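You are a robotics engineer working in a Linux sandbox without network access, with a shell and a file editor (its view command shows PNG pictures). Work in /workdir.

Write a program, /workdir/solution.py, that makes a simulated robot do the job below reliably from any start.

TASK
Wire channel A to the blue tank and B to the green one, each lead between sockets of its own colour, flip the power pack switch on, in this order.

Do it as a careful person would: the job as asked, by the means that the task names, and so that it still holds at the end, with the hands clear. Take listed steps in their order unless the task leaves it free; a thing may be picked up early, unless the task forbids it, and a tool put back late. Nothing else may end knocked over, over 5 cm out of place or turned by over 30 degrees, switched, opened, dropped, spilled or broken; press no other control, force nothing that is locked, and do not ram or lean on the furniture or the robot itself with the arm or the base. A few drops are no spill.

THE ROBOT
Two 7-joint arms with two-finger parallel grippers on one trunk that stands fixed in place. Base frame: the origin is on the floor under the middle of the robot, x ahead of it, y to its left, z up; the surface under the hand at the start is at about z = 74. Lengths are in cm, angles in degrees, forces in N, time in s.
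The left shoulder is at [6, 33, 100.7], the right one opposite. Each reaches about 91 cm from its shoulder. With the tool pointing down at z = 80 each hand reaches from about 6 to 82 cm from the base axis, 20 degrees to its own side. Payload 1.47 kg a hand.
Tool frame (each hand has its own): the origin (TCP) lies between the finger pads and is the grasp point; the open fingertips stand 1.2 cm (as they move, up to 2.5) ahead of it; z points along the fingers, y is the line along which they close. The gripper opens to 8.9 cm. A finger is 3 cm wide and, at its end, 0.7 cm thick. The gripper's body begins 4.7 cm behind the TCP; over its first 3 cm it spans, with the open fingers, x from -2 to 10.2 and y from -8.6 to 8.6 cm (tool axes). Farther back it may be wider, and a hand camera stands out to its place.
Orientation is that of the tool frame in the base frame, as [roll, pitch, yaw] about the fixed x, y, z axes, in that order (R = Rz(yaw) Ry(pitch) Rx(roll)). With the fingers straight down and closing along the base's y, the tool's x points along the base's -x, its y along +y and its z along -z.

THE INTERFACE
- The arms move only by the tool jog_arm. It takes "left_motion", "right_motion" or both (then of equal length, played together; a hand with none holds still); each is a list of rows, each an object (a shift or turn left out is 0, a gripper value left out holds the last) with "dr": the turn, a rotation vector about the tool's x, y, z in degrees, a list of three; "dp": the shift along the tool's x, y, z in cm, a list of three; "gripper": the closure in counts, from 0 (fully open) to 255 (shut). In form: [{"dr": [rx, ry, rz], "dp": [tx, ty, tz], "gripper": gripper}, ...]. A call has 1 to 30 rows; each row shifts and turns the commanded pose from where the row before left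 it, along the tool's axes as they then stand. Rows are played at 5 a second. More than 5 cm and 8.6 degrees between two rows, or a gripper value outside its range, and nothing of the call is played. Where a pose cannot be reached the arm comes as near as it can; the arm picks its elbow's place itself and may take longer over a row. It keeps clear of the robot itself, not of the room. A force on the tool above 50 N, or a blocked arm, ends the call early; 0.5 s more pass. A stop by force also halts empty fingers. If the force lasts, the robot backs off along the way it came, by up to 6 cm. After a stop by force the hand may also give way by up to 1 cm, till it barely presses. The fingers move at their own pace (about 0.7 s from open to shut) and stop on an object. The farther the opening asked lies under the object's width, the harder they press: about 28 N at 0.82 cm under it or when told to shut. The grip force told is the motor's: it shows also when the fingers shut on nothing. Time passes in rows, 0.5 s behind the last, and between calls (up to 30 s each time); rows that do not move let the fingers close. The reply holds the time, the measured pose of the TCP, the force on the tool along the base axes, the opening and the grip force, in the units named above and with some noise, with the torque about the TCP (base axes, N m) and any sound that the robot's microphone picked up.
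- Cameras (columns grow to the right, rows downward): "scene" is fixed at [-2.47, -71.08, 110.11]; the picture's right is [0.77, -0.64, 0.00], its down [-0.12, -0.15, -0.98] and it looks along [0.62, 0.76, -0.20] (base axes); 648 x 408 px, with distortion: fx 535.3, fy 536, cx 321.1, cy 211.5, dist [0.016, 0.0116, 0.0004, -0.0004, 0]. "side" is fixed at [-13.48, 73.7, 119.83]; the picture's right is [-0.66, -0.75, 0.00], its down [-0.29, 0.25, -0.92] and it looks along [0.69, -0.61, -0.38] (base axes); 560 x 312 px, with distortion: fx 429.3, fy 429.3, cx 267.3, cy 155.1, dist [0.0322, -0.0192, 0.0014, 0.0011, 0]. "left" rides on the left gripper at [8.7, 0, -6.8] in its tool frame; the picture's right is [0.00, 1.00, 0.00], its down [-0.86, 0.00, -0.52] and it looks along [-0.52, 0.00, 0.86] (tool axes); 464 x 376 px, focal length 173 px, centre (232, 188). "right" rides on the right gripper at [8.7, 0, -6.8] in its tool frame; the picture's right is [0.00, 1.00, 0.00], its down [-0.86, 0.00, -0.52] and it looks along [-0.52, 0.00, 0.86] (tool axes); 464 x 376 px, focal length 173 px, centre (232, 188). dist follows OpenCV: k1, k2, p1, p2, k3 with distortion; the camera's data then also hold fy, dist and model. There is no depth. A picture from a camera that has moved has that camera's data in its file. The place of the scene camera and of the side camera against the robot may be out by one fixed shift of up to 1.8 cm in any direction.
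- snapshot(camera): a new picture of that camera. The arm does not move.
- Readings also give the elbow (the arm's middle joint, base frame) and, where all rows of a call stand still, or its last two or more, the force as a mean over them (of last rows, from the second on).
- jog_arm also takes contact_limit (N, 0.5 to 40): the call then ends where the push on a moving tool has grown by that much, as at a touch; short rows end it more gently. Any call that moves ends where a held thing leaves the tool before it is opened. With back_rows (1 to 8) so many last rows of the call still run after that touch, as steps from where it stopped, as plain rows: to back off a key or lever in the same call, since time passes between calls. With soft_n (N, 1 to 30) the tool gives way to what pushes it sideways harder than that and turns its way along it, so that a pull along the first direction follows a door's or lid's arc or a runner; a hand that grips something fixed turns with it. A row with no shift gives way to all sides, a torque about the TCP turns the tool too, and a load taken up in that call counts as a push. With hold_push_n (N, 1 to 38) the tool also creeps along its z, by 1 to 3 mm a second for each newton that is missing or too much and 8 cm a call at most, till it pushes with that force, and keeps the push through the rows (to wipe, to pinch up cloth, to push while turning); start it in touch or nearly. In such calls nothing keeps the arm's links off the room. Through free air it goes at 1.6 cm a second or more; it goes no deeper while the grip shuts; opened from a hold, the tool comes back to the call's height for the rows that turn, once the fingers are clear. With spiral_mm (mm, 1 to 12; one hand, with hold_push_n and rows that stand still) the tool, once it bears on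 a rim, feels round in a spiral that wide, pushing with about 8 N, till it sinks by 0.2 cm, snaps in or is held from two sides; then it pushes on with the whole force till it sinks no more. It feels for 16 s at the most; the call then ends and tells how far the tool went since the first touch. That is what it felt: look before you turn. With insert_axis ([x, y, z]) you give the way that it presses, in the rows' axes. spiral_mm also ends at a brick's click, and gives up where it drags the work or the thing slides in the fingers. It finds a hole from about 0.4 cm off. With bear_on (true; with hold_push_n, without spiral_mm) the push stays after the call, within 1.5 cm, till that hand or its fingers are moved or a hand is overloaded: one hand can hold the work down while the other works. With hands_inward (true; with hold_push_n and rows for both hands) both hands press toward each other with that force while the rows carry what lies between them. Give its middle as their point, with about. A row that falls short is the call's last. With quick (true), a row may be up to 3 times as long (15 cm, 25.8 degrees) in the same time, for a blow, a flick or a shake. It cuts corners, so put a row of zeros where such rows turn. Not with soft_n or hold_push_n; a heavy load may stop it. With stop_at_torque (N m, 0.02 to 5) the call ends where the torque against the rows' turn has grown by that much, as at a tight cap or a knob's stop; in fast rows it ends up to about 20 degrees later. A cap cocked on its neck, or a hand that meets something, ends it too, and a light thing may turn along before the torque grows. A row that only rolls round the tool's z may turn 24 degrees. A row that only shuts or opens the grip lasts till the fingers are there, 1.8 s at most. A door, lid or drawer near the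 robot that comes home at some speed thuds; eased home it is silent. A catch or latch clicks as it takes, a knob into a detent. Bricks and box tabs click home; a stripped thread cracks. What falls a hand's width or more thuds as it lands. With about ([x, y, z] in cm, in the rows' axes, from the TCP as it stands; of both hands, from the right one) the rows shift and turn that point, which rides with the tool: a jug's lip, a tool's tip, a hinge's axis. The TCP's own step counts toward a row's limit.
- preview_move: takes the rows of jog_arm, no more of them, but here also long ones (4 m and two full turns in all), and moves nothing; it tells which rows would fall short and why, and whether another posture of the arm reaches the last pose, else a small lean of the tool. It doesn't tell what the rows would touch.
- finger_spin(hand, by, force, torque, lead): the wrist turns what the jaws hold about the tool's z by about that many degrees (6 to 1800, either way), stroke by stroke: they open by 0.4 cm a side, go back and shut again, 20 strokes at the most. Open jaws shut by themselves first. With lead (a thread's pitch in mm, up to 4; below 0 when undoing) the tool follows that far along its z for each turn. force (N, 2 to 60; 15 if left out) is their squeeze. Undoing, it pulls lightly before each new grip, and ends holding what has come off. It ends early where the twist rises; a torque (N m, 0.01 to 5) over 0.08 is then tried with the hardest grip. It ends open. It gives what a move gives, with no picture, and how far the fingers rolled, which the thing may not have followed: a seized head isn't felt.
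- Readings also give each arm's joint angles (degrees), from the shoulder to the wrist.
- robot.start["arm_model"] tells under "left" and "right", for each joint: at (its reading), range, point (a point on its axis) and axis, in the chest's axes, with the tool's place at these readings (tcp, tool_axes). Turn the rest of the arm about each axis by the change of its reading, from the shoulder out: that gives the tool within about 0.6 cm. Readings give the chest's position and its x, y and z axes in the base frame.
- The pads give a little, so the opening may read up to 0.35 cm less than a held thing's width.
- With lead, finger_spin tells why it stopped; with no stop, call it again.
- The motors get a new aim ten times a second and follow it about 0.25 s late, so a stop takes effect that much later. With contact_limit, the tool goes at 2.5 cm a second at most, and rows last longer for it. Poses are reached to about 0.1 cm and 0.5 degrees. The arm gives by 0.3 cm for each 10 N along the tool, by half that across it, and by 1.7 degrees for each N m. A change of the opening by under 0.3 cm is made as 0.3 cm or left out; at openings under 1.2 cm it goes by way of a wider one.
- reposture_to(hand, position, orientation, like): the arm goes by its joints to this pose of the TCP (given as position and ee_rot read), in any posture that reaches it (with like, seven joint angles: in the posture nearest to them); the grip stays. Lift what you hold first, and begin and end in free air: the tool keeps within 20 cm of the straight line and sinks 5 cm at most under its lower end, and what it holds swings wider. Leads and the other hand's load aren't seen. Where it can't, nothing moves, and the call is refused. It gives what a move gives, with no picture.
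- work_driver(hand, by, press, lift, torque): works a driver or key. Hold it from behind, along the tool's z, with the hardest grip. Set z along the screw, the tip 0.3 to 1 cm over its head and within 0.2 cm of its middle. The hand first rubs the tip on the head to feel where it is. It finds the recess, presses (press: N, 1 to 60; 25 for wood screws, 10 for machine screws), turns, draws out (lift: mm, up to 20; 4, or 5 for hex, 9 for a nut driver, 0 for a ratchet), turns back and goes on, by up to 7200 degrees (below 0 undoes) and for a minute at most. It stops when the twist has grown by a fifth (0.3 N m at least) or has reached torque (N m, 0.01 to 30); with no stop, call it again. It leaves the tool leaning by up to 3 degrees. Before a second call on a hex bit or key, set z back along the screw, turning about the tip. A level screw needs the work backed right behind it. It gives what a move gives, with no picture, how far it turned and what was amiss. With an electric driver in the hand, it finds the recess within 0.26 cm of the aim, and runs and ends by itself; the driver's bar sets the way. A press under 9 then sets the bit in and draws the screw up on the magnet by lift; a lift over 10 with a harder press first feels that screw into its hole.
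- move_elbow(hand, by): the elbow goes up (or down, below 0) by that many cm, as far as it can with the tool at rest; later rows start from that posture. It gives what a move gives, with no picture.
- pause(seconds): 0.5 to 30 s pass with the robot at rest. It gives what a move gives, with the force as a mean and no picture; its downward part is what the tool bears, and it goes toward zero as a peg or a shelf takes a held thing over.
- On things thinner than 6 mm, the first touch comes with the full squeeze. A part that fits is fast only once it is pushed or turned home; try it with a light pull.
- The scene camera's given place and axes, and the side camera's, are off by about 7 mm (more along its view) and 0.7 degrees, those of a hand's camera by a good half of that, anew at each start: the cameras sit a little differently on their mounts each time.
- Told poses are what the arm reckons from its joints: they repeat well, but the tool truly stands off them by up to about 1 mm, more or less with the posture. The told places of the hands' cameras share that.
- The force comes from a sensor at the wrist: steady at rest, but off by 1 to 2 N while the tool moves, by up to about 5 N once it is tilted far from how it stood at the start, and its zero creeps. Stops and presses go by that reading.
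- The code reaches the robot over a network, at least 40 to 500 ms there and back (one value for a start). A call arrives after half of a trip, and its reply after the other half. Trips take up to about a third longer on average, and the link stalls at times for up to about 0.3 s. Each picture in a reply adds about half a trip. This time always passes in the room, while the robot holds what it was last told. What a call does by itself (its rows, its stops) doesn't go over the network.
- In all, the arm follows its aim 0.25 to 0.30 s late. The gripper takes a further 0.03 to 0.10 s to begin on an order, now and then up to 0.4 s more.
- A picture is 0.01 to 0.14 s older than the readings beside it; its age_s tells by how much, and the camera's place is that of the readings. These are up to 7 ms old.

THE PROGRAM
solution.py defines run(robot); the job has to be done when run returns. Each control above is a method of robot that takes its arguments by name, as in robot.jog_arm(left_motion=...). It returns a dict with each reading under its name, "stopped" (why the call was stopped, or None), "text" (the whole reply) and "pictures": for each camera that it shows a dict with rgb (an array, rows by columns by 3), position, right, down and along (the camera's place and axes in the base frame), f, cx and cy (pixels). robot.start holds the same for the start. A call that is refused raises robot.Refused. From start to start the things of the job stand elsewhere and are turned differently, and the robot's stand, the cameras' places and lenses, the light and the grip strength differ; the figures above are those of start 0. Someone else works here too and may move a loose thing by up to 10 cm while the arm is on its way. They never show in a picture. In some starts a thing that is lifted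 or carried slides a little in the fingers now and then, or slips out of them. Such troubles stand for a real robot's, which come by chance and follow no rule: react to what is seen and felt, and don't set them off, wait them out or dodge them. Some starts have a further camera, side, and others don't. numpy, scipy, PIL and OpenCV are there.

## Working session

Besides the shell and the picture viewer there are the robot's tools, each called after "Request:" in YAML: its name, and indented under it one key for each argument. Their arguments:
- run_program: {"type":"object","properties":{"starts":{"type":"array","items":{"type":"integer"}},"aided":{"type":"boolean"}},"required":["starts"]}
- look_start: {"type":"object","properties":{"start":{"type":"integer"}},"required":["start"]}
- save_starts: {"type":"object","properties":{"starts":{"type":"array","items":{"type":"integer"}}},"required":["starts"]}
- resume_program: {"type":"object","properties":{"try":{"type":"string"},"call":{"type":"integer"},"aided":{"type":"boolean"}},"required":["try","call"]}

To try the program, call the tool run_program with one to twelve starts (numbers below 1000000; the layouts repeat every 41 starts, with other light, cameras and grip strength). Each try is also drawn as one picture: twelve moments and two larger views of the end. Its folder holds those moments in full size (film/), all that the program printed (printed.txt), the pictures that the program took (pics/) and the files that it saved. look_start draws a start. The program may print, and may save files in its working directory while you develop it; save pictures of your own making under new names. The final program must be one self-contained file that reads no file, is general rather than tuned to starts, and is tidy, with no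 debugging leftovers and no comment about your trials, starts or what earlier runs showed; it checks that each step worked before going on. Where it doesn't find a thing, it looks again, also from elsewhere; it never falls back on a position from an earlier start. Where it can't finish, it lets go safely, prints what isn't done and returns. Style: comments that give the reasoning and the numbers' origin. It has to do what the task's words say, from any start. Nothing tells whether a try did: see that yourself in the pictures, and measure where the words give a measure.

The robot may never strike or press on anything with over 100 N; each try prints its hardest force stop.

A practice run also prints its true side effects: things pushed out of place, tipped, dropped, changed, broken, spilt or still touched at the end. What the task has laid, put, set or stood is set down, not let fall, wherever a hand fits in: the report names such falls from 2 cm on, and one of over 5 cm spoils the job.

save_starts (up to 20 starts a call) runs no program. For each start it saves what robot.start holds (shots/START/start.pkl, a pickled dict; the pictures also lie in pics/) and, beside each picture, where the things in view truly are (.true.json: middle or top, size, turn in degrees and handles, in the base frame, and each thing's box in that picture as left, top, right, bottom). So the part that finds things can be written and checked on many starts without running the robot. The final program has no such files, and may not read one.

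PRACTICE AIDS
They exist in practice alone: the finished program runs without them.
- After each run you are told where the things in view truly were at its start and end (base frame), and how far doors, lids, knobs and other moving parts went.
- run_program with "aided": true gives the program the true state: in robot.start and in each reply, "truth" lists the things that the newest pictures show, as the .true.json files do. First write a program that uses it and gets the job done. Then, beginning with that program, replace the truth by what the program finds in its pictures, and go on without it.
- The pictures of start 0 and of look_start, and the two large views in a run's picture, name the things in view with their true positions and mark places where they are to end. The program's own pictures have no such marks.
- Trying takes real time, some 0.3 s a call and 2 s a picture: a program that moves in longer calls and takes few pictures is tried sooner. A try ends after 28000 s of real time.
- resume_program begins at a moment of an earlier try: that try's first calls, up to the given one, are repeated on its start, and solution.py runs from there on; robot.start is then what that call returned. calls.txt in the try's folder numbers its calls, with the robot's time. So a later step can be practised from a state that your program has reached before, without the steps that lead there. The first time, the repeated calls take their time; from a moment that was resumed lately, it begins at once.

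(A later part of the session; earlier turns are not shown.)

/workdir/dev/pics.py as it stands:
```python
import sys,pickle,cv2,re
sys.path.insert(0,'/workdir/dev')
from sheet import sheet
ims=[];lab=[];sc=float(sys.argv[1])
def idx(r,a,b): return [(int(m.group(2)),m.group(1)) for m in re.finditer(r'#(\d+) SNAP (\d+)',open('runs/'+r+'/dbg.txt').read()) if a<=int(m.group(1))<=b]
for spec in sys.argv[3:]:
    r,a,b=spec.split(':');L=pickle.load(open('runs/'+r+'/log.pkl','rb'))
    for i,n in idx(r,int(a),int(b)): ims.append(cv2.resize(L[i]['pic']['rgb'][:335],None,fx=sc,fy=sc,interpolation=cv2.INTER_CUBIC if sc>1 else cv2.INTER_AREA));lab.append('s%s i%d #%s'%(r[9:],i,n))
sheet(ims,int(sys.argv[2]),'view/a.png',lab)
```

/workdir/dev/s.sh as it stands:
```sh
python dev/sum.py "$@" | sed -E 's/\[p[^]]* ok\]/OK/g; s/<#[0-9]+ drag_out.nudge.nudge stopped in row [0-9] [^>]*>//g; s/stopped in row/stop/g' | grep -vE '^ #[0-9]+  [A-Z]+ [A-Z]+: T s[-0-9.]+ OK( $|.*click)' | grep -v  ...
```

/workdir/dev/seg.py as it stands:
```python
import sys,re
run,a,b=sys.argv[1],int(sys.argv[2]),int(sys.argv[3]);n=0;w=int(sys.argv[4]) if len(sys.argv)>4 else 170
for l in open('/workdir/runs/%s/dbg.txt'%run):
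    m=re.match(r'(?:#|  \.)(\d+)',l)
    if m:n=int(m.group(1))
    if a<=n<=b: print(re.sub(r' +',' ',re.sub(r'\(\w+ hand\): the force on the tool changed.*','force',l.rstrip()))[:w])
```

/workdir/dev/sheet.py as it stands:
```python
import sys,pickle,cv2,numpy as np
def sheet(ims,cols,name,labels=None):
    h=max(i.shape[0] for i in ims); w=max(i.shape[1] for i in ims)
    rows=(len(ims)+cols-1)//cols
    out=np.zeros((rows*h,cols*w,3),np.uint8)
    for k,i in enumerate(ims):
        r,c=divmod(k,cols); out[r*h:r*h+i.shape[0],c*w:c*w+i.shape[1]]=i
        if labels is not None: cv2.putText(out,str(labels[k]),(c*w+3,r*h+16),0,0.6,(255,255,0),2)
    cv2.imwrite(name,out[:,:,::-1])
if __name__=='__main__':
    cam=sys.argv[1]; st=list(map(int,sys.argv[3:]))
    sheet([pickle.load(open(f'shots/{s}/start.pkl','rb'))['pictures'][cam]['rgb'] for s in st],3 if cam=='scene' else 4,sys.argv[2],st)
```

Request:
run_program:
  starts: [110,151,106,108,64,192]

```text
start 110: the program ran to its end; ended at 714 s after 397 calls; force stops 1, the hardest at 50 N; side effects: none; picture: runs/047_start110/film.png
truly, at the start (base frame, cm): red lead middle [43.5, 20.4, 74.2]; red plug middle [39.8, 4.9, 74.6], turned 87.0 degrees; red plug middle [44.7, 4.5, 74.6], turned 89.0 degrees; black lead middle [57.6, 24.1, 74.2]; black plug middle [54.8, 8.5, 74.6], turned 92.0 degrees; black plug middle [59.8, 8.4, 74.6], turned 86.0 degrees; black lead middle [56.8, -21.6, 74.3]; black plug middle [44.7, -10.9, 74.6], turned 168.0 degrees; black plug middle [48.9, -8.2, 74.6], turned -167.0 degrees; red lead middle [62.0, -28.4, 74.3]; red plug middle [52.9, -15.5, 74.6], turned 162.0 degrees; red plug middle [57.6, -13.1, 74.6], turned -97.0 degrees; power pack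 switch middle [67.3, -5.0, 83.4], turned to -12.0 degrees (shut -12.0, open 12.0)
truly, at the end (base frame, cm): red lead middle [55.2, 9.5, 76.2]; red plug middle [71.1, 11.7, 78.8], turned 102.0 degrees; red plug middle [63.8, -2.1, 78.8], turned 140.0 degrees; black lead middle [53.5, 13.8, 76.1]; black plug middle [68.8, 23.4, 78.8], turned 139.0 degrees; black plug middle [63.8, 2.1, 78.8], turned 140.0 degrees; black lead middle [57.4, -21.9, 76.4]; black plug middle [67.0, -24.8, 78.8], turned 62.0 degrees; black plug middle [63.8, -7.9, 78.8], turned 14.0 degrees; red lead middle [59.8, -27.4, 76.2]; red plug middle [64.2, -36.4, 78.8], turned 88.0 degrees; red plug middle [63.8, -12.1, 78.8], turned -39.0 degrees; power pack switch middle [67.4, -5.0, 83.4], turned to 12.0 degrees (shut -12.0, open 12.0); green blotting tank middle [72.6, -32.3, 79.3], turned -104.0 degrees
truly, parts that move: power pack switch turns from -12 (shut) to 12 (open) degrees: -12 at the start, -12 to 12 on the way, 12 at the end
Done: finding the things
Done: wiring channel A to the blue tank
Done: wiring channel B to the green tank
Done: switching the power pack on

start 151: the program ran to its end; ended at 537 s after 346 calls; force stops 0; side effects: none; picture: runs/047_start151/film.png
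truly, at the start (base frame, cm): red lead middle [43.5, 20.4, 74.2]; red plug middle [39.8, 4.9, 74.6], turned 87.0 degrees; red plug middle [44.7, 4.5, 74.6], turned 89.0 degrees; black lead middle [57.6, 24.1, 74.2]; black plug middle [54.8, 8.5, 74.6], turned 92.0 degrees; black plug middle [59.8, 8.4, 74.6], turned 86.0 degrees; black lead middle [56.8, -21.6, 74.3]; black plug middle [44.7, -10.9, 74.6], turned 168.0 degrees; black plug middle [48.9, -8.2, 74.6], turned -167.0 degrees; red lead middle [62.0, -28.4, 74.3]; red plug middle [52.9, -15.5, 74.6], turned 162.0 degrees; red plug middle [57.6, -13.1, 74.6], turned -97.0 degrees; power pack switch middle [67.3, -5.0, 83.4], turned to -12.0 degrees (shut -12.0, open 12.0)
truly, at the end (base frame, cm): red lead middle [55.3, 9.5, 76.2]; red plug middle [71.1, 11.7, 78.8], turned 102.0 degrees; red plug middle [63.8, -2.1, 78.8], turned 123.0 degrees; black lead middle [53.5, 13.8, 76.1]; black plug middle [68.8, 23.4, 78.8], turned 141.0 degrees; black plug middle [63.8, 2.1, 78.8], turned 129.0 degrees; black lead middle [56.7, -22.0, 76.2]; black plug middle [67.0, -24.8, 78.8], turned 49.0 degrees; black plug middle [63.8, -7.9, 78.8], turned 42.0 degrees; red lead middle [60.4, -25.4, 75.7]; red plug middle [64.2, -36.5, 78.8], turned 88.0 degrees; red plug middle [63.8, -12.1, 78.8], turned 77.0 degrees; power pack switch middle [67.4, -5.0, 83.4], turned to 12.0 degrees (shut -12.0, open 12.0); green blotting tank middle [72.6, -32.3, 79.3], turned -104.0 degrees
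truly, parts that move: power pack switch turns from -12 (shut) to 12 (open) degrees: -12 at the start, -12 to 12 on the way, 12 at the end
Done: finding the things
Done: wiring channel A to the blue tank
Done: wiring channel B to the green tank
Done: switching the power pack on

start 106: the program ran to its end; ended at 707 s after 383 calls; force stops 0; side effects: none; picture: runs/047_start106/film.png
truly, at the start (base frame, cm): red lead middle [27.0, 25.3, 73.6]; red plug middle [32.5, 10.5, 74.6], turned -131.0 degrees; red plug middle [36.9, 12.9, 74.6], turned -158.0 degrees; black lead middle [53.1, 29.0, 74.2]; black plug middle [46.2, 15.6, 74.6], turned 59.0 degrees; black plug middle [50.5, 13.0, 74.6], turned 60.0 degrees; black lead middle [30.4, -33.2, 74.2]; black plug middle [32.4, -17.4, 74.6], turned 53.0 degrees; black plug middle [37.2, -18.8, 74.6], turned 68.0 degrees; red lead middle [54.7, -14.6, 74.2]; red plug middle [44.0, -2.9, 74.6], turned 122.0 degrees; red plug middle [48.2, -0.2, 74.6], turned 117.0 degrees; power pack switch middle [56.1, -5.1, 83.4], turned to -12.0 degrees (shut -12.0, open 12.0)
truly, at the end (base frame, cm): red lead middle [44.1, 4.1, 76.2]; red plug middle [60.7, 12.7, 78.8], turned 177.0 degrees; red plug middle [52.7, -2.1, 78.8], turned 131.0 degrees; black lead middle [43.1, 15.0, 76.0]; black plug middle [58.0, 24.4, 78.8], turned 163.0 degrees; black plug middle [52.8, 2.1, 78.8], turned -115.0 degrees; black lead middle [43.2, -18.7, 75.9]; black plug middle [57.9, -23.3, 78.8], turned 7.0 degrees; black plug middle [52.6, -7.9, 78.8], turned 47.0 degrees; red lead middle [55.0, -22.4, 75.3]; red plug middle [57.0, -35.3, 78.8], turned -88.0 degrees; red plug middle [52.5, -12.1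, 78.8], turned 110.0 degrees; power pack switch middle [56.3, -5.1, 83.4], turned to 12.0 degrees (shut -12.0, open 12.0); green blotting tank middle [64.7, -29.8, 79.3], turned -94.0 degrees; blue blotting tank middle [66.4, 20.2, 79.3], turned -77.0 degrees
truly, parts that move: power pack switch turns from -12 (shut) to 12 (open) degrees: -12 at the start, -12 to 12 on the way, 12 at the end
Done: finding the things
Done: wiring channel A to the blue tank
Done: wiring channel B to the green tank
Done: switching the power pack on

start 108: the program ran to its end; ended at 643 s after 373 calls; force stops 0; side effects: none; picture: runs/047_start108/film.png
truly, at the start (base frame, cm): red lead middle [40.6, 8.4, 74.3]; red plug middle [34.8, -6.1, 74.6], turned 12.0 degrees; red plug middle [39.6, -7.7, 74.6], turned 45.0 degrees; black lead middle [42.8, 15.4, 74.4]; black plug middle [39.3, 0.5, 74.6], turned 106.0 degrees; black plug middle [42.4, -0.7, 74.6], turned -96.0 degrees; black lead middle [44.1, -44.3, 74.2]; black plug middle [36.1, -30.5, 74.6], turned 118.0 degrees; black plug middle [40.8, -28.8, 74.6], turned 105.0 degrees; red lead middle [50.1, -33.0, 74.2]; red plug middle [46.1, -17.7, 74.6], turned 101.0 degrees; red plug middle [51.1, -17.2, 74.6], turned 95.0 degrees; power pack switch middle [62.0, -10.5, 83.4], turned to -12.0 degrees (shut -12.0, open 12.0); green blotting tank middle [67.0, -37.2, 79.3], turned -108.0 degrees; power pack middle [68.7, -10.4, 78.6], turned -89.0 degrees
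truly, at the end (base frame, cm): red lead middle [44.6, 2.3, 76.2]; red plug middle [56.9, 10.7, 78.8], turned 178.0 degrees; red plug middle [58.5, -7.7, 78.8], turned 148.0 degrees; black lead middle [46.9, 8.6, 76.5]; black plug middle [57.7, 22.7, 78.8], turned 99.0 degrees; black plug middle [58.4, -3.5, 78.8], turned 130.0 degrees; black lead middle [47.5, -24.5, 76.1]; black plug middle [62.0, -29.2, 78.8], turned -20.0 degrees; black plug middle [58.6, -13.5, 78.8], turned -18.0 degrees; red lead middle [46.1, -28.0, 76.0]; red plug middle [58.3, -40.6, 78.8], turned 46.0 degrees; red plug middle [58.7, -17.7, 78.8], turned 32.0 degrees; power pack switch middle [62.1, -10.5, 83.4], turned to 12.0 degrees (shut -12.0, open 12.0); green blotting tank middle [67.1, -37.2, 79.3], turned -108.0 degrees
truly, parts that move: power pack switch turns from -12 (shut) to 12 (open) degrees: -12 at the start, -12 to 12 on the way, 12 at the end
Done: finding the things
Done: wiring channel A to the blue tank
Done: wiring channel B to the green tank
Done: switching the power pack on

start 64: the program ran to its end; ended at 571 s after 369 calls; force stops 0; side effects: none; picture: runs/047_start64/film.png
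truly, at the start (base frame, cm): red lead middle [33.9, 15.0, 74.2]; red plug middle [32.2, -0.8, 74.6], turned 90.0 degrees; red plug middle [37.2, -0.6, 74.6], turned 106.0 degrees; black lead middle [42.9, 10.4, 74.2]; black plug middle [46.4, -5.1, 74.6], turned 116.0 degrees; black plug middle [51.0, -3.2, 74.6], turned 116.0 degrees; black lead middle [40.3, -24.5, 74.3]; black plug middle [32.8, -10.7, 74.6], turned -86.0 degrees; black plug middle [37.7, -8.8, 74.6], turned 93.0 degrees; red lead middle [36.3, -27.5, 74.4]; red plug middle [43.4, -14.0, 74.6], turned -133.0 degrees; red plug middle [48.3, -16.4, 74.6], turned -126.0 degrees; power pack switch middle [60.0, -4.2, 83.4], turned to -12.0 degrees (shut -12.0, open 12.0)
truly, at the end (base frame, cm): red lead middle [43.1, 7.1, 76.2]; red plug middle [56.8, 15.5, 78.8], turned -146.0 degrees; red plug middle [56.2, -1.8, 78.8], turned 119.0 degrees; black lead middle [42.4, 12.6, 76.3]; black plug middle [52.8, 26.8, 78.8], turned 144.0 degrees; black plug middle [55.6, 2.3, 78.8], turned 140.0 degrees; black lead middle [44.9, -17.5, 76.1]; black plug middle [59.0, -20.6, 78.8], turned 36.0 degrees; black plug middle [56.9, -7.6, 78.8], turned 21.0 degrees; red lead middle [42.9, -20.9, 76.0]; red plug middle [54.4, -31.7, 78.8], turned -113.0 degrees; red plug middle [57.5, -11.7, 78.8], turned 55.0 degrees; power pack switch middle [60.1, -4.2, 83.4], turned to 12.0 degrees (shut -12.0, open 12.0); green blotting tank middle [63.4, -29.0, 79.3], turned -113.0 degrees; blue blotting tank middle [61.7, 23.6, 79.3], turned -71.0 degrees
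truly, parts that move: power pack switch turns from -12 (shut) to 12 (open) degrees: -12 at the start, -12 to 12 on the way, 12 at the end
Done: finding the things
Done: wiring channel A to the blue tank
Done: wiring channel B to the green tank
Done: switching the power pack on

start 192: the program ran to its end; ended at 697 s after 383 calls; force stops 0; side effects: none; picture: runs/047_start192/film.png
truly, at the start (base frame, cm): red lead middle [43.5, 20.4, 74.2]; red plug middle [39.8, 4.9, 74.6], turned 87.0 degrees; red plug middle [44.7, 4.5, 74.6], turned 89.0 degrees; black lead middle [57.6, 24.1, 74.2]; black plug middle [54.8, 8.5, 74.6], turned 92.0 degrees; black plug middle [59.8, 8.4, 74.6], turned 86.0 degrees; black lead middle [56.8, -21.6, 74.3]; black plug middle [44.7, -10.9, 74.6], turned 168.0 degrees; black plug middle [48.9, -8.2, 74.6], turned -167.0 degrees; red lead middle [62.0, -28.4, 74.3]; red plug middle [52.9, -15.5, 74.6], turned 162.0 degrees; red plug middle [57.6, -13.1, 74.6], turned -97.0 degrees; power pack switch middle [67.3, -5.0, 83.4], turned to -12.0 degrees (shut -12.0, open 12.0)
truly, at the end (base frame, cm): red lead middle [55.3, 9.5, 76.2]; red plug middle [71.1, 11.7, 78.8], turned 102.0 degrees; red plug middle [63.8, -2.1, 78.8], turned -154.0 degrees; black lead middle [53.5, 13.8, 76.1]; black plug middle [68.8, 23.5, 78.8], turned 166.0 degrees; black plug middle [63.8, 2.1, 78.8], turned 119.0 degrees; black lead middle [58.9, -19.6, 77.7]; black plug middle [66.9, -24.8, 78.8], turned 76.0 degrees; black plug middle [63.8, -7.9, 78.8], turned 128.0 degrees; red lead middle [61.4, -27.1, 75.7]; red plug middle [64.1, -36.5, 78.8], turned 77.0 degrees; red plug middle [63.8, -12.1,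 78.8], turned -165.0 degrees; power pack switch middle [67.4, -5.0, 83.4], turned to 12.0 degrees (shut -12.0, open 12.0); green blotting tank middle [72.6, -32.3, 79.3], turned -103.0 degrees
truly, parts that move: power pack switch turns from -12 (shut) to 12 (open) degrees: -12 at the start, -12 to 12 on the way, 12 at the end
Done: finding the things
Done: wiring channel A to the blue tank
Done: wiring channel B to the green tank
Done: switching the power pack on
```

```bash
cd /workdir; sh dev/s.sh 047
```

```text
047_start106 t 707/1220 
 #11  BLUE BLACK: T s0.20 s0.20 OK 
 #45  T set_down#56 BLUE RED: T s-0.06 OK 
 #97  T set_down#108 t(l0,t0,z74.2) set_down#125 A RED: T s-0.02 OK 
 #164  A BLACK: T s0.10 miss wedge OK 
 #319  B RED: T s0.06 miss miss OK 8.69 -5.02 84.24 -1.16  0.09 25.  ] F [-0.3 -0.4  3.3] click
047_start108 t 643/1222 
 #77  A BLACK: t(l-0,t-0,z74.4) set_down#88 T s-0.04 OK 
 #269  B BLACK: <#279 lower/nudge/nudge stop 7 (righ> drag_out#282  take- t(l0,t-0,z74.4) set_down#305 T s0.08 miss miss OK 65 -10.48  84.37   1.5    0.    24.7 ] F [0.5 0.2 0.5] click
047_start110 t 714/1378 
 #44  T set_down#55 BLUE RED: T s0.02 OK 
 #170  GREEN RED: <#180 fill/take/grip stop 1 (righ> t(l-0,t-0,z74.2) set_down#180 <#192 set_down stop 2 (righ> t(l0,t-0,z74.0) set_down#205 T s0.00 OK seated- find_case_again#245 seated- find_case_again#250 
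 #255  T set_down#266 GREEN BLACK: T s0.06 OK 
047_start151 t 537/998 
 #44  T set_down#55 BLUE RED: T s0.02 OK 
 #172  GREEN RED: t(l-0,t-0,z74.2) set_down#182 T s-0.06 OK 
047_start192 t 697/1429 
 #44  T set_down#55 BLUE RED: T s0.02 OK 
 #170  GREEN RED: t(l0,t-0,z74.2) set_down#180 <#192 set_down stop 2 (righ> t(l0,t0,z74.4) set_down#208 T s-0.02 OK 
 #316  B RED: T s0.10 miss miss wedge OK <#360 travel/rise stop 2 (righ> 9.81 -5.1  84.18 -0.26  0.09 25.  ] F [ 0.6 -1.4  5. ] click
047_start64 t 571/1148 
 #153  GREEN RED: T s-0.56 set_down#167 T s-0.04 OK 
 #212  T set_down#223 GREEN BLACK: t(l0,t-0,z74.3) set_down#240 T s0.10 OK 
```

```bash
cd /workdir && python dev/seg.py 047_start110 170 215 210; echo; python dev/seg.py 047_start151 177 184 210;  echo; python dev/seg.py 047_start192 175 193 210
```

```text
#170 t296/504 jog l wire/park/travel/move [35.9, 42.39, 102.46] [-179.8, -9.9, -89.6] F [-0.4, -0.5, -0.4] op 2.2 [ 126 33 -156 134 21 83 -128]
== plan_order [[[<black [ 45.06 -11.2 ] 127> <green black [ 66.61 -31.01 -13.51]>] [<black [49.11 -8.43] 126> <B black [64.96 -4.98 0.11]>] [<red [ 52.99 -15.46] 117> <green red [ 66.61 -31.01 -13.51]>] [<red [
>> make_way [[[<red [ 52.99 -15.46] 117> <green red [ 66.61 -31.01 -13.51]>] [<black [ 45.06 -11.2 ] 127> <green black [ 66.61 -31.01 -13.51]>] [<red [ 57.78 -13.45] 118> <B red [64.96 -4.98 0.11]>] [<black [49
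== make_way -> None
>> fill [<red [ 52.99 -15.46] 117> <green red [ 66.61 -31.01 -13.51]>]
>> take [<red [ 52.99 -15.46] 117>]
#171 t297/505 jog r fill/take/grip [36.0, -42.38, 102.54] [179.9, -9.6, 90.2] F [-0.4, 0.3, 1.0] op 3.0 [ 32 -43 -42 134 -17 81 -89]
#172 t300/506 jog r take/find_plug/travel/move [55.45, -20.28, 89.96] [-179.7, -10.4, 116.6] F [0.1, 0.7, -0.1] op 3.0 [ 55 20 -49 110 28 64 -124]
#173 SNAP 27 right find_plug/observe
== observe [] -> [<red [ 53.16 -15.99] 117> <red [ 57.82 -13.64] 116> <black [49.23 -8.62] 125> <black [ 45.08 -11.31] 127>]
== plan_grip [<red [ 53.16 -15.99] 117> 1] -> <grip [ 52.72 -15.09 74.12 116.52 0. 0. ] 3.0 False None>
#174 t303/510 jog r take/confirm/travel/move [52.71, -15.07, 90.03] [179.5, 0.0, 116.9] F [-0.1, 0.1, 0.4] op 3.0 [ 71 15 -53 116 15 55 -107]
#175 t304/511 jog r take/confirm/move [52.69, -15.21, 81.62] [-179.8, 0.2, 116.5] F [0.2, -0.1, 0.4] op 2.96 [ 65 26 -47 120 26 45 -114]
#176 SNAP 28 right confirm/observe
== observe [] -> [<red [ 53.19 -15.95] 117> <red [ 57.89 -13.64] 117> <black [49.24 -8.41] 125> <black [ 45.13 -11.18] 127>]
== plan_grip [<red [ 53.19 -15.95] 117> 2] -> <grip [ 52.27 -14.17 74.12 117.3 0. 0. ] 3.0 False None>
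#177 t307/514 jog r fill/take/grip [52.66, -15.19, 81.64] [-179.8, 0.2, 116.6] F [-0.2, 0.0, 0.4] op 2.96 [ 66 26 -47 120 26 45 -114]
#178 t309/516 jog r take/lower/move [52.21, -14.18, 79.09] [179.8, 0.1, 117.1] F [-0.1, 0.4, 0.4] op 2.96 [ 64 28 -43 121 29 42 -115]
 .179 [ 52.32 -14.12 74.13 117.1 -0.2 -0.1 ] F [0.2 0.1 0.1]
#180 t313/522 jog r fill/take/grip [52.2, -14.13, 76.72] [179.8, 0.1, 117.1] F [0.2, 0.1, 0.8] op 1.33 [ 62 31 -40 121 32 39 -117] stopped in row 1 (right hand): the force on the tool passed its limit at 50 N (
 .181 [ 52.21 -14.17 74.47 117.1 -0.2 -0.1 ] F [-0.2 0.5 0.2]
== take -> <grip [ 52.21 -14.13 74.22 117.1 -0.2 -0.1 ] 3.0 False [-2.07 0. 2.12]>
>> set_down [<grip [ 52.21 -14.13 74.22 117.1 -0.2 -0.1 ] 3.0 False [-2.07 0. 2.12]>]
== free_spot [<grip [ 52.21 -14.13 74.22 117.1 -0.2 -0.1 ] 3.0 False [-2.07 0. 2.12]> [ 53.15 -16.01 74.85] 117.10 []] -> [ 47.15 -21.01 74.6 ]
== plan_route [<grip [ 52.21 -14.13 74.22 117.1 -0.2 -0.1 ] 3.0 False [-2.07 0. 2.12]> [ 52.21 -14.17 74.47 117.1 -0.2 -0.1 ] [ 47.58 -21.84 79.3 117.1 -0.2 -0.1 ]] -> [[ 52.21 -14.17 79.3 117.1 -0.2 -0.1 ] [ 4
#182 t323/568 jog r set_down/carry/move [47.59, -21.79, 81.76] [179.8, 0.1, 117.1] F [-0.3, 0.2, 0.1] op 1.22 [ 69 11 -53 136 15 38 -113]
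#183 SNAP 29 right set_down/observe
== observe [<grip [ 52.21 -14.13 74.22 117.1 -0.2 -0.1 ] 3.0 False [-2.07 0. 2.12]>] -> [<red [ 57.46 -13.49] 109>]
== free_spot [<grip [ 52.21 -14.13 74.22 117.1 -0.2 -0.1 ] 3.0 False [-2.07 0. 2.12]> [ 47.15 -21.01 74.6 ] 117.10 []] -> [ 46.15 -25.01 74.6 ]
== plan_route [<grip [ 52.21 -14.13 74.22 117.1 -0.2 -0.1 ] 3.0 False [-2.07 0. 2.12]> [ 47.6 -21.79 79.26 117.1 -0.2 -0.1 ] [ 46.58 -25.84 79.3 117.1 -0.2 -0.1 ]] -> [[ 47.6 -21.79 79.3 117.1 -0.2 -0.1 ] [ 46.
#184 t330/600 jog r set_down/carry/move [46.51, -25.86, 81.84] [179.8, 0.1, 117.1] F [-0.6, 0.6, 0.6] op 1.22 [ 67 6 -57 140 9 36 -114]
#185 SNAP 30 right set_down/observe
== observe [<grip [ 52.21 -14.13 74.22 117.1 -0.2 -0.1 ] 3.0 False [-2.07 0. 2.12]>] -> [<red [ 57.45 -13.6 ] 105>]
== free_spot [<grip [ 52.21 -14.13 74.22 117.1 -0.2 -0.1 ] 3.0 False [-2.07 0. 2.12]> [ 46.15 -25.01 74.6 ] 117.10 []] -> [ 46.15 -32.01 74.6 ]
== plan_route [<grip [ 52.21 -14.13 74.22 117.1 -0.2 -0.1 ] 3.0 False [-2.07 0. 2.12]> [ 46.52 -25.86 79.34 117.1 -0.2 -0.1 ] [ 46.58 -32.84 79.3 117.1 -0.2 -0.1 ]] -> [[ 46.52 -25.86 79.34 117.1 -0.2 -0.1 ] [ 
#186 t337/634 jog r set_down/carry/move [46.58, -32.81, 81.77] [179.8, 0.1, 117.1] F [-0.2, 0.8, 0.2] op 1.22 [ 60 5 -59 142 8 36 -123]
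#187 SNAP 31 right set_down/observe
== observe [<grip [ 52.21 -14.13 74.22 117.1 -0.2 -0.1 ] 3.0 False [-2.07 0. 2.12]>] -> []
== free_spot [<grip [ 52.21 -14.13 74.22 117.1 -0.2 -0.1 ] 3.0 False [-2.07 0. 2.12]> [ 46.15 -32.01 74.6 ] 117.10 []] -> [ 50.15 -30.01 74.6 ]
== plan_route [<grip [ 52.21 -14.13 74.22 117.1 -0.2 -0.1 ] 3.0 False [-2.07 0. 2.12]> [ 46.59 -32.81 79.27 117.1 -0.2 -0.1 ] [ 50.58 -30.84 79.3 117.1 -0.2 -0.1 ]] -> [[ 46.59 -32.81 79.3 117.1 -0.2 -0.1 ] [ 5
#188 t342/661 jog r set_down/carry/move [50.57, -30.85, 81.86] [179.8, 0.1, 117.1] F [-0.4, 0.3, 0.6] op 1.22 [ 57 16 -55 132 20 40 -129]
#189 SNAP 32 right set_down/observe
== observe [<grip [ 52.21 -14.13 74.22 117.1 -0.2 -0.1 ] 3.0 False [-2.07 0. 2.12]>] -> []
== free_spot [<grip [ 52.21 -14.13 74.22 117.1 -0.2 -0.1 ] 3.0 False [-2.07 0. 2.12]> [ 50.15 -30.01 74.6 ] 117.10 []] -> [ 47.15 -34.01 74.6 ]
== plan_route [<grip [ 52.21 -14.13 74.22 117.1 -0.2 -0.1 ] 3.0 False [-2.07 0. 2.12]> [ 50.58 -30.85 79.36 117.1 -0.2 -0.1 ] [ 47.58 -34.84 79.3 117.1 -0.2 -0.1 ]] -> [[ 50.58 -30.85 79.36 117.1 -0.2 -0.1 ] [ 
#190 t348/693 jog r set_down/carry/move [47.57, -34.81, 81.73] [179.8, 0.1, 117.1] F [0.3, 0.7, 0.6] op 1.22 [ 58 9 -60 139 13 37 -129]
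#191 SNAP 33 right set_down/observe
== observe [<grip [ 52.21 -14.13 74.22 117.1 -0.2 -0.1 ] 3.0 False [-2.07 0. 2.12]>] -> []
#192 t353/713 jog r plug_in/set_down/move [46.18, -32.23, 76.89] [179.8, 0.1, 117.1] F [-0.3, 0.3, 0.7] op 1.22 [ 55 16 -51 142 26 30 -135] stopped in row 2 force
#193 t354/717 jog r set_down/release/grip [46.18, -32.23, 76.89] [179.8, 0.1, 117.1] F [0.0, 0.5, 0.0] op 3.0 [ 55 16 -51 142 26 30 -135]
 .194 [ 46.18 -32.18 75.84 117.2 -0.2 -0.1 ] F [0.2 0.6 0.3]
== set_down -> None
>> take [<red [ 47.13 -34.07] 117>]
#195 t360/723 jog r take/rise/move [46.19, -32.27, 90.08] [179.8, 0.2, 117.1] F [0.0, 0.5, 0.6] op 3.0 [ 61 -15 -58 137 -16 52 -103]
#196 t361/723 jog r fill/take/grip [46.22, -32.29, 90.1] [179.8, 0.1, 117.1] F [0.1, 0.0, 0.4] op 3.0 [ 61 -15 -58 137 -16 52 -103]
#197 t363/724 jog r take/find_plug/travel/move [49.58, -38.88, 89.96] [-179.9, -9.9, 117.0] F [0.1, -0.1, 0.0] op 3.0 [ 60 12 -74 123 22 62 -143]
#198 SNAP 34 right find_plug/observe
== observe [] -> [<red [ 46.5 -33.66] 132> <red [ 56.65 -17.65] 94>]
== plan_grip [<red [ 46.5 -33.66] 132> 1] -> <grip [ 48.65 -36.03 74.12 132.16 0. 0. ] 2.0 False None>
#199 t365/726 jog r take/confirm/travel/move [48.66, -35.93, 89.94] [179.7, 0.0, 132.2] F [0.2, -0.2, 0.2] op 3.0 [ 68 -10 -71 132 -12 52 -127]
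#200 t367/727 jog r take/confirm/move [48.63, -36.16, 81.69] [-179.7, -0.2, 132.2] F [-0.3, 0.5, 0.4] op 3.0 [ 61 16 -65 136 22 40 -153]
#201 SNAP 35 right confirm/observe
== observe [] -> [<red [ 46.49 -33.7 ] 133>]
== plan_grip [<red [ 46.49 -33.7 ] 133> 2] -> <grip [ 48.65 -36.05 74.12 132.56 0. 0. ] 2.0 False None>
#202 t369/729 jog r fill/take/grip [48.63, -36.14, 81.7] [-179.8, -0.2, 132.2] F [0.0, 0.5, 0.5] op 2.01 [ 61 16 -65 136 22 40 -153]
#203 t371/731 jog r take/lower/move [48.66, -35.99, 79.14] [-179.9, 0.0, 132.5] F [0.1, -0.1, 0.5] op 2.01 [ 55 20 -58 136 28 36 -157]
 .204 [ 48.61 -36.15 74.03 132.5 0.1 -0. ] F [0.2 0.4 0.7]
#205 t376/739 jog r fill/take/grip [48.61, -36.15, 76.53] [-179.9, 0.1, 132.5] F [0.7, 0.5, 0.4] op 0.68 [ 51 24 -52 136 35 34 -162]
 .206 [ 48.58 -36.19 74.34 132.5 0.1 -0. ] F [0.7 0.1 0.2]
 .207 [ 51.33 -39.14 74.38 132.5 0.1 -0.1 ] F [-0.3 0.5 -0.2]
== take -> <grip [ 48.61 -36.16 74.03 132.5 0.1 -0.1 ] 2.0 False [3.25 0. 1.92]>
>> set_down [<grip [ 48.61 -36.16 74.03 132.5 0.1 -0.1 ] 2.0 False [3.25 0. 1.92]>]
== free_spot [<grip [ 48.61 -36.16 74.03 132.5 0.1 -0.1 ] 2.0 False [3.25 0. 1.92]> [ 49.14 -36.74 74.95] 132.50 []] -> [ 47.14 -39.74 74.6 ]
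== plan_route [<grip [ 48.61 -36.16 74.03 132.5 0.1 -0.1 ] 2.0 False [3.25 0. 1.92]> [ 51.33 -39.14 74.38 132.5 0.1 -0.1 ] [ 51.36 -44.35 79.3 132.5 0.1 -0.1 ]] -> [[ 51.33 -39.14 79.3 132.5 0.1 -0.1 ] [ 51.36 
#208 t386/777 jog r set_down/carry/move [51.35, -44.33, 81.83] [-179.9, 0.0, 132.5] F [0.1, 1.2, 0.3] op 0.68 [ 42 23 -58 127 29 44 -167]
#209 SNAP 36 right set_down/observe
== observe [<grip [ 48.61 -36.16 74.03 132.5 0.1 -0.1 ] 2.0 False [3.25 0. 1.92]>] -> []
== free_spot [<grip [ 48.61 -36.16 74.03 132.5 0.1 -0.1 ] 2.0 False [3.25 0. 1.92]> [ 47.14 -39.74 74.6 ] 132.50 []] -> [ 47.14 -39.74 74.6 ]
#210 t392/799 jog r plug_in/set_down/move [49.28, -42.16, 76.6] [-179.9, 0.1, 132.5] F [0.2, 0.2, 0.1] op 0.68 [ 36 24 -46 133 31 34 -167]
#211 t393/802 jog r set_down/release/grip [49.27, -42.17, 76.6] [-179.9, 0.1, 132.5] F [0.2, 0.3, 0.4] op 2.01 [ 36 24 -46 133 31 34 -167]
 .212 [ 49.27 -42.1 75.62 132.5 0.1 -0.1 ] F [0.4 0.3 0.5]
== set_down -> None
>> take [<red [ 47.09 -39.77] 132>]
#213 t399/808 jog r take/rise/move [49.33, -42.11, 89.95] [-179.9, 0.0, 132.5] F [0.3, 0.4, -0.4] op 2.01 [ 50 -1 -62 129 -1 51 -144]
#214 t401/809 jog r fill/take/grip [49.33, -42.12, 89.95] [-179.9, 0.0, 132.5] F [0.4, 0.5, -0.5] op 3.0 [ 50 -1 -62 129 -1 51 -144]
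#215 t402/810 jog r take/find_plug/travel/move [50.75, -43.75, 90.01] [179.8, -9.7, 132.7] F [0.3, 0.3, 0.2] op 3.0 [ 40 16 -60 116 20 66 -163]

#177 t281/489 jog r take/confirm/move [52.74, -14.95, 81.6] [-179.9, -0.4, 117.2] F [-0.1, 0.5, 0.0] op 3.0 [ 62 24 -43 120 24 45 -113]
#178 SNAP 28 right confirm/observe
== observe [] -> [<red [ 53.12 -15.9 ] 118> <red [ 57.82 -13.62] 117> <black [49.23 -8.57] 125> <black [ 45.04 -11.23] 128>]
== plan_grip [<red [ 53.12 -15.9 ] 118> 2] -> <grip [ 52.66 -15.02 74.12 117.53 0. 0. ] 3.0 False None>
#179 t283/491 jog r fill/take/grip [52.71, -14.94, 81.64] [-179.9, -0.4, 117.3] F [-0.1, 0.3, 0.0] op 3.0 [ 62 24 -43 120 24 45 -113]
#180 t285/492 jog r take/lower/move [52.62, -15.01, 79.1] [179.9, 0.1, 117.4] F [0.1, 0.0, -0.2] op 3.0 [ 61 28 -42 120 28 41 -116]
 .181 [ 52.63 -15.03 74.18 117.4 -0.1 -0.1 ] F [-0.2 -0.1 -0.2]
#182 t288/497 jog r fill/take/grip [52.63, -15.04, 76.7] [179.9, 0.1, 117.3] F [-0.2, 0.0, 0.7] op 1.2 [ 59 30 -39 120 30 39 -117]
 .183 [ 52.62 -15.05 74.45 117.3 -0.1 -0.1 ] F [ 0. 0.1 -0.2]
== take -> <grip [ 52.64 -15.04 74.2 117.3 -0.1 -0.1 ] 3.0 False [-0.99 0. 2.1 ]>
>> set_down [<grip [ 52.64 -15.04 74.2 117.3 -0.1 -0.1 ] 3.0 False [-0.99 0. 2.1 ]>]
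== free_spot [<grip [ 52.64 -15.04 74.2 117.3 -0.1 -0.1 ] 3.0 False [-0.99 0. 2.1 ]> [ 53.07 -15.93 74.85] 117.30 []] -> [ 47.07 -20.93 74.6 ]
== plan_route [<grip [ 52.64 -15.04 74.2 117.3 -0.1 -0.1 ] 3.0 False [-0.99 0. 2.1 ]> [ 52.62 -15.05 74.45 117.3 -0.1 -0.1 ] [ 47.99 -22.72 79.3 117.3 -0.1 -0.1 ]] -> [[ 52.62 -15.05 79.3 117.3 -0.1 -0.1 ] [ 47
#184 t298/528 jog r set_down/carry/move [47.99, -22.63, 81.82] [179.9, 0.0, 117.4] F [-0.3, 0.2, -0.4] op 1.2 [ 66 11 -52 136 14 38 -114]

#175 t325/526 jog r take/confirm/move [52.8, -15.12, 81.58] [179.9, 0.1, 116.2] F [0.5, 0.3, 0.2] op 3.0 [ 57 23 -38 120 20 43 -109]
#176 SNAP 28 right confirm/observe
== observe [] -> [<red [ 53.2 -15.98] 117> <red [ 57.96 -13.77] 116> <black [49.31 -8.57] 125> <black [ 45.16 -11.29] 127>]
== plan_grip [<red [ 53.2 -15.98] 117> 2] -> <grip [ 52.74 -15.09 74.12 116.96 0. 0. ] 3.0 False None>
#177 t328/529 jog r fill/take/grip [52.78, -15.11, 81.56] [179.9, 0.1, 116.2] F [0.0, 0.2, 0.1] op 2.95 [ 57 23 -38 120 20 43 -109]
#178 t330/531 jog r take/lower/move [52.74, -15.08, 79.14] [-179.9, 0.1, 117.2] F [0.3, 0.3, 0.0] op 2.95 [ 55 26 -35 120 22 40 -112]
 .179 [ 52.67 -15.09 74.14 117.2 0.1 -0.1 ] F [0.1 0.2 0. ]
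#180 t334/538 jog r fill/take/grip [52.66, -15.08, 76.66] [-179.9, 0.1, 117.2] F [0.1, 0.4, 0.5] op 1.2 [ 55 29 -34 121 26 38 -114]
 .181 [ 52.66 -15.07 74.4 117.2 0.1 -0.1 ] F [0.3 0.2 0.2]
== take -> <grip [ 52.66 -15.09 74.16 117.2 0.1 -0.1 ] 3.0 False [-1.04 0. 2.06]>
>> set_down [<grip [ 52.66 -15.09 74.16 117.2 0.1 -0.1 ] 3.0 False [-1.04 0. 2.06]>]
== free_spot [<grip [ 52.66 -15.09 74.16 117.2 0.1 -0.1 ] 3.0 False [-1.04 0. 2.06]> [ 53.13 -15.99 74.84] 117.20 []] -> [ 47.13 -20.99 74.6 ]
== plan_route [<grip [ 52.66 -15.09 74.16 117.2 0.1 -0.1 ] 3.0 False [-1.04 0. 2.06]> [ 52.66 -15.07 74.4 117.2 0.1 -0.1 ] [ 48.03 -22.73 79.3 117.2 0.1 -0.1 ]] -> [[ 52.66 -15.07 79.3 117.2 0.1 -0.1 ] [ 48.03 
#182 t344/583 jog r set_down/carry/move [48.02, -22.74, 81.8] [-179.9, 0.1, 117.2] F [-0.1, 0.2, -0.3] op 1.2 [ 59 10 -45 136 12 38 -112]
#183 SNAP 29 right set_down/observe
== observe [<grip [ 52.66 -15.09 74.16 117.2 0.1 -0.1 ] 3.0 False [-1.04 0. 2.06]>] -> [<red [ 57.42 -13.58] 107>]
== free_spot [<grip [ 52.66 -15.09 74.16 117.2 0.1 -0.1 ] 3.0 False [-1.04 0. 2.06]> [ 47.13 -20.99 74.6 ] 117.20 []] -> [ 46.13 -24.99 74.6 ]
== plan_route [<grip [ 52.66 -15.09 74.16 117.2 0.1 -0.1 ] 3.0 False [-1.04 0. 2.06]> [ 48.02 -22.75 79.3 117.2 0.1 -0.1 ] [ 47.03 -26.73 79.3 117.2 0.1 -0.1 ]] -> [[ 48.02 -22.75 79.3 117.2 0.1 -0.1 ] [ 47.03 
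#184 t350/609 jog r set_down/carry/move [47.07, -26.74, 81.82] [-179.9, 0.0, 117.2] F [-0.1, 0.3, -0.3] op 1.2 [ 56 6 -48 139 8 37 -114]
#185 SNAP 30 right set_down/observe
== observe [<grip [ 52.66 -15.09 74.16 117.2 0.1 -0.1 ] 3.0 False [-1.04 0. 2.06]>] -> [<red [ 57.33 -13.86] 100>]
== free_spot [<grip [ 52.66 -15.09 74.16 117.2 0.1 -0.1 ] 3.0 False [-1.04 0. 2.06]> [ 46.13 -24.99 74.6 ] 117.20 []] -> [ 46.13 -30.99 74.6 ]
== plan_route [<grip [ 52.66 -15.09 74.16 117.2 0.1 -0.1 ] 3.0 False [-1.04 0. 2.06]> [ 47.07 -26.74 79.32 117.2 0.1 0. ] [ 47.03 -32.73 79.3 117.2 0.1 -0.1 ]] -> [[ 47.07 -26.74 79.32 117.2 0.1 0. ] [ 47.03 -3
#186 t356/639 jog r set_down/carry/move [47.0, -32.7, 81.8] [-179.9, 0.1, 117.2] F [0.0, 0.1, -0.3] op 1.2 [ 51 5 -50 140 7 36 -122]
#187 SNAP 31 right set_down/observe
== observe [<grip [ 52.66 -15.09 74.16 117.2 0.1 -0.1 ] 3.0 False [-1.04 0. 2.06]>] -> []
== free_spot [<grip [ 52.66 -15.09 74.16 117.2 0.1 -0.1 ] 3.0 False [-1.04 0. 2.06]> [ 46.13 -30.99 74.6 ] 117.20 []] -> [ 50.13 -27.99 74.6 ]
== plan_route [<grip [ 52.66 -15.09 74.16 117.2 0.1 -0.1 ] 3.0 False [-1.04 0. 2.06]> [ 47. -32.71 79.3 117.2 0.1 -0.1 ] [ 51.03 -29.73 79.3 117.2 0.1 -0.1 ]] -> [[ 47. -32.71 79.3 117.2 0.1 -0.1 ] [ 51.03 -29.
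#188 t362/667 jog r set_down/carry/move [51.03, -29.69, 81.77] [-179.9, 0.1, 117.2] F [-0.1, 0.0, -0.3] op 1.2 [ 51 15 -47 131 17 40 -125]
#189 SNAP 32 right set_down/observe
== observe [<grip [ 52.66 -15.09 74.16 117.2 0.1 -0.1 ] 3.0 False [-1.04 0. 2.06]>] -> []
== free_spot [<grip [ 52.66 -15.09 74.16 117.2 0.1 -0.1 ] 3.0 False [-1.04 0. 2.06]> [ 50.13 -27.99 74.6 ] 117.20 []] -> [ 47.13 -29.99 74.6 ]
== plan_route [<grip [ 52.66 -15.09 74.16 117.2 0.1 -0.1 ] 3.0 False [-1.04 0. 2.06]> [ 51.03 -29.7 79.27 117.2 0.1 -0.1 ] [ 48.03 -31.73 79.3 117.2 0.1 -0.1 ]] -> [[ 51.03 -29.7 79.3 117.2 0.1 -0.1 ] [ 48.03 -
#190 t368/691 jog r set_down/carry/move [48.06, -31.75, 81.85] [-179.9, 0.0, 117.2] F [0.1, 0.0, -0.4] op 1.2 [ 53 8 -51 138 10 37 -123]
#191 SNAP 33 right set_down/observe
== observe [<grip [ 52.66 -15.09 74.16 117.2 0.1 -0.1 ] 3.0 False [-1.04 0. 2.06]>] -> []
#192 t373/715 jog r plug_in/set_down/move [46.7, -29.23, 76.91] [-179.9, 0.1, 117.2] F [0.2, 0.0, 1.0] op 1.2 [ 50 15 -42 141 21 29 -127] stopped in row 2 force
#193 t374/720 jog r set_down/release/grip [46.69, -29.22, 76.91] [-179.9, 0.1, 117.2] F [-0.3, -0.1, 0.1] op 3.04 [ 50 15 -42 141 21 29 -127]
```

```bash
cd /workdir && python dev/pics.py 1.2 3 047_start110:170:203
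```

```text
(no output)
```

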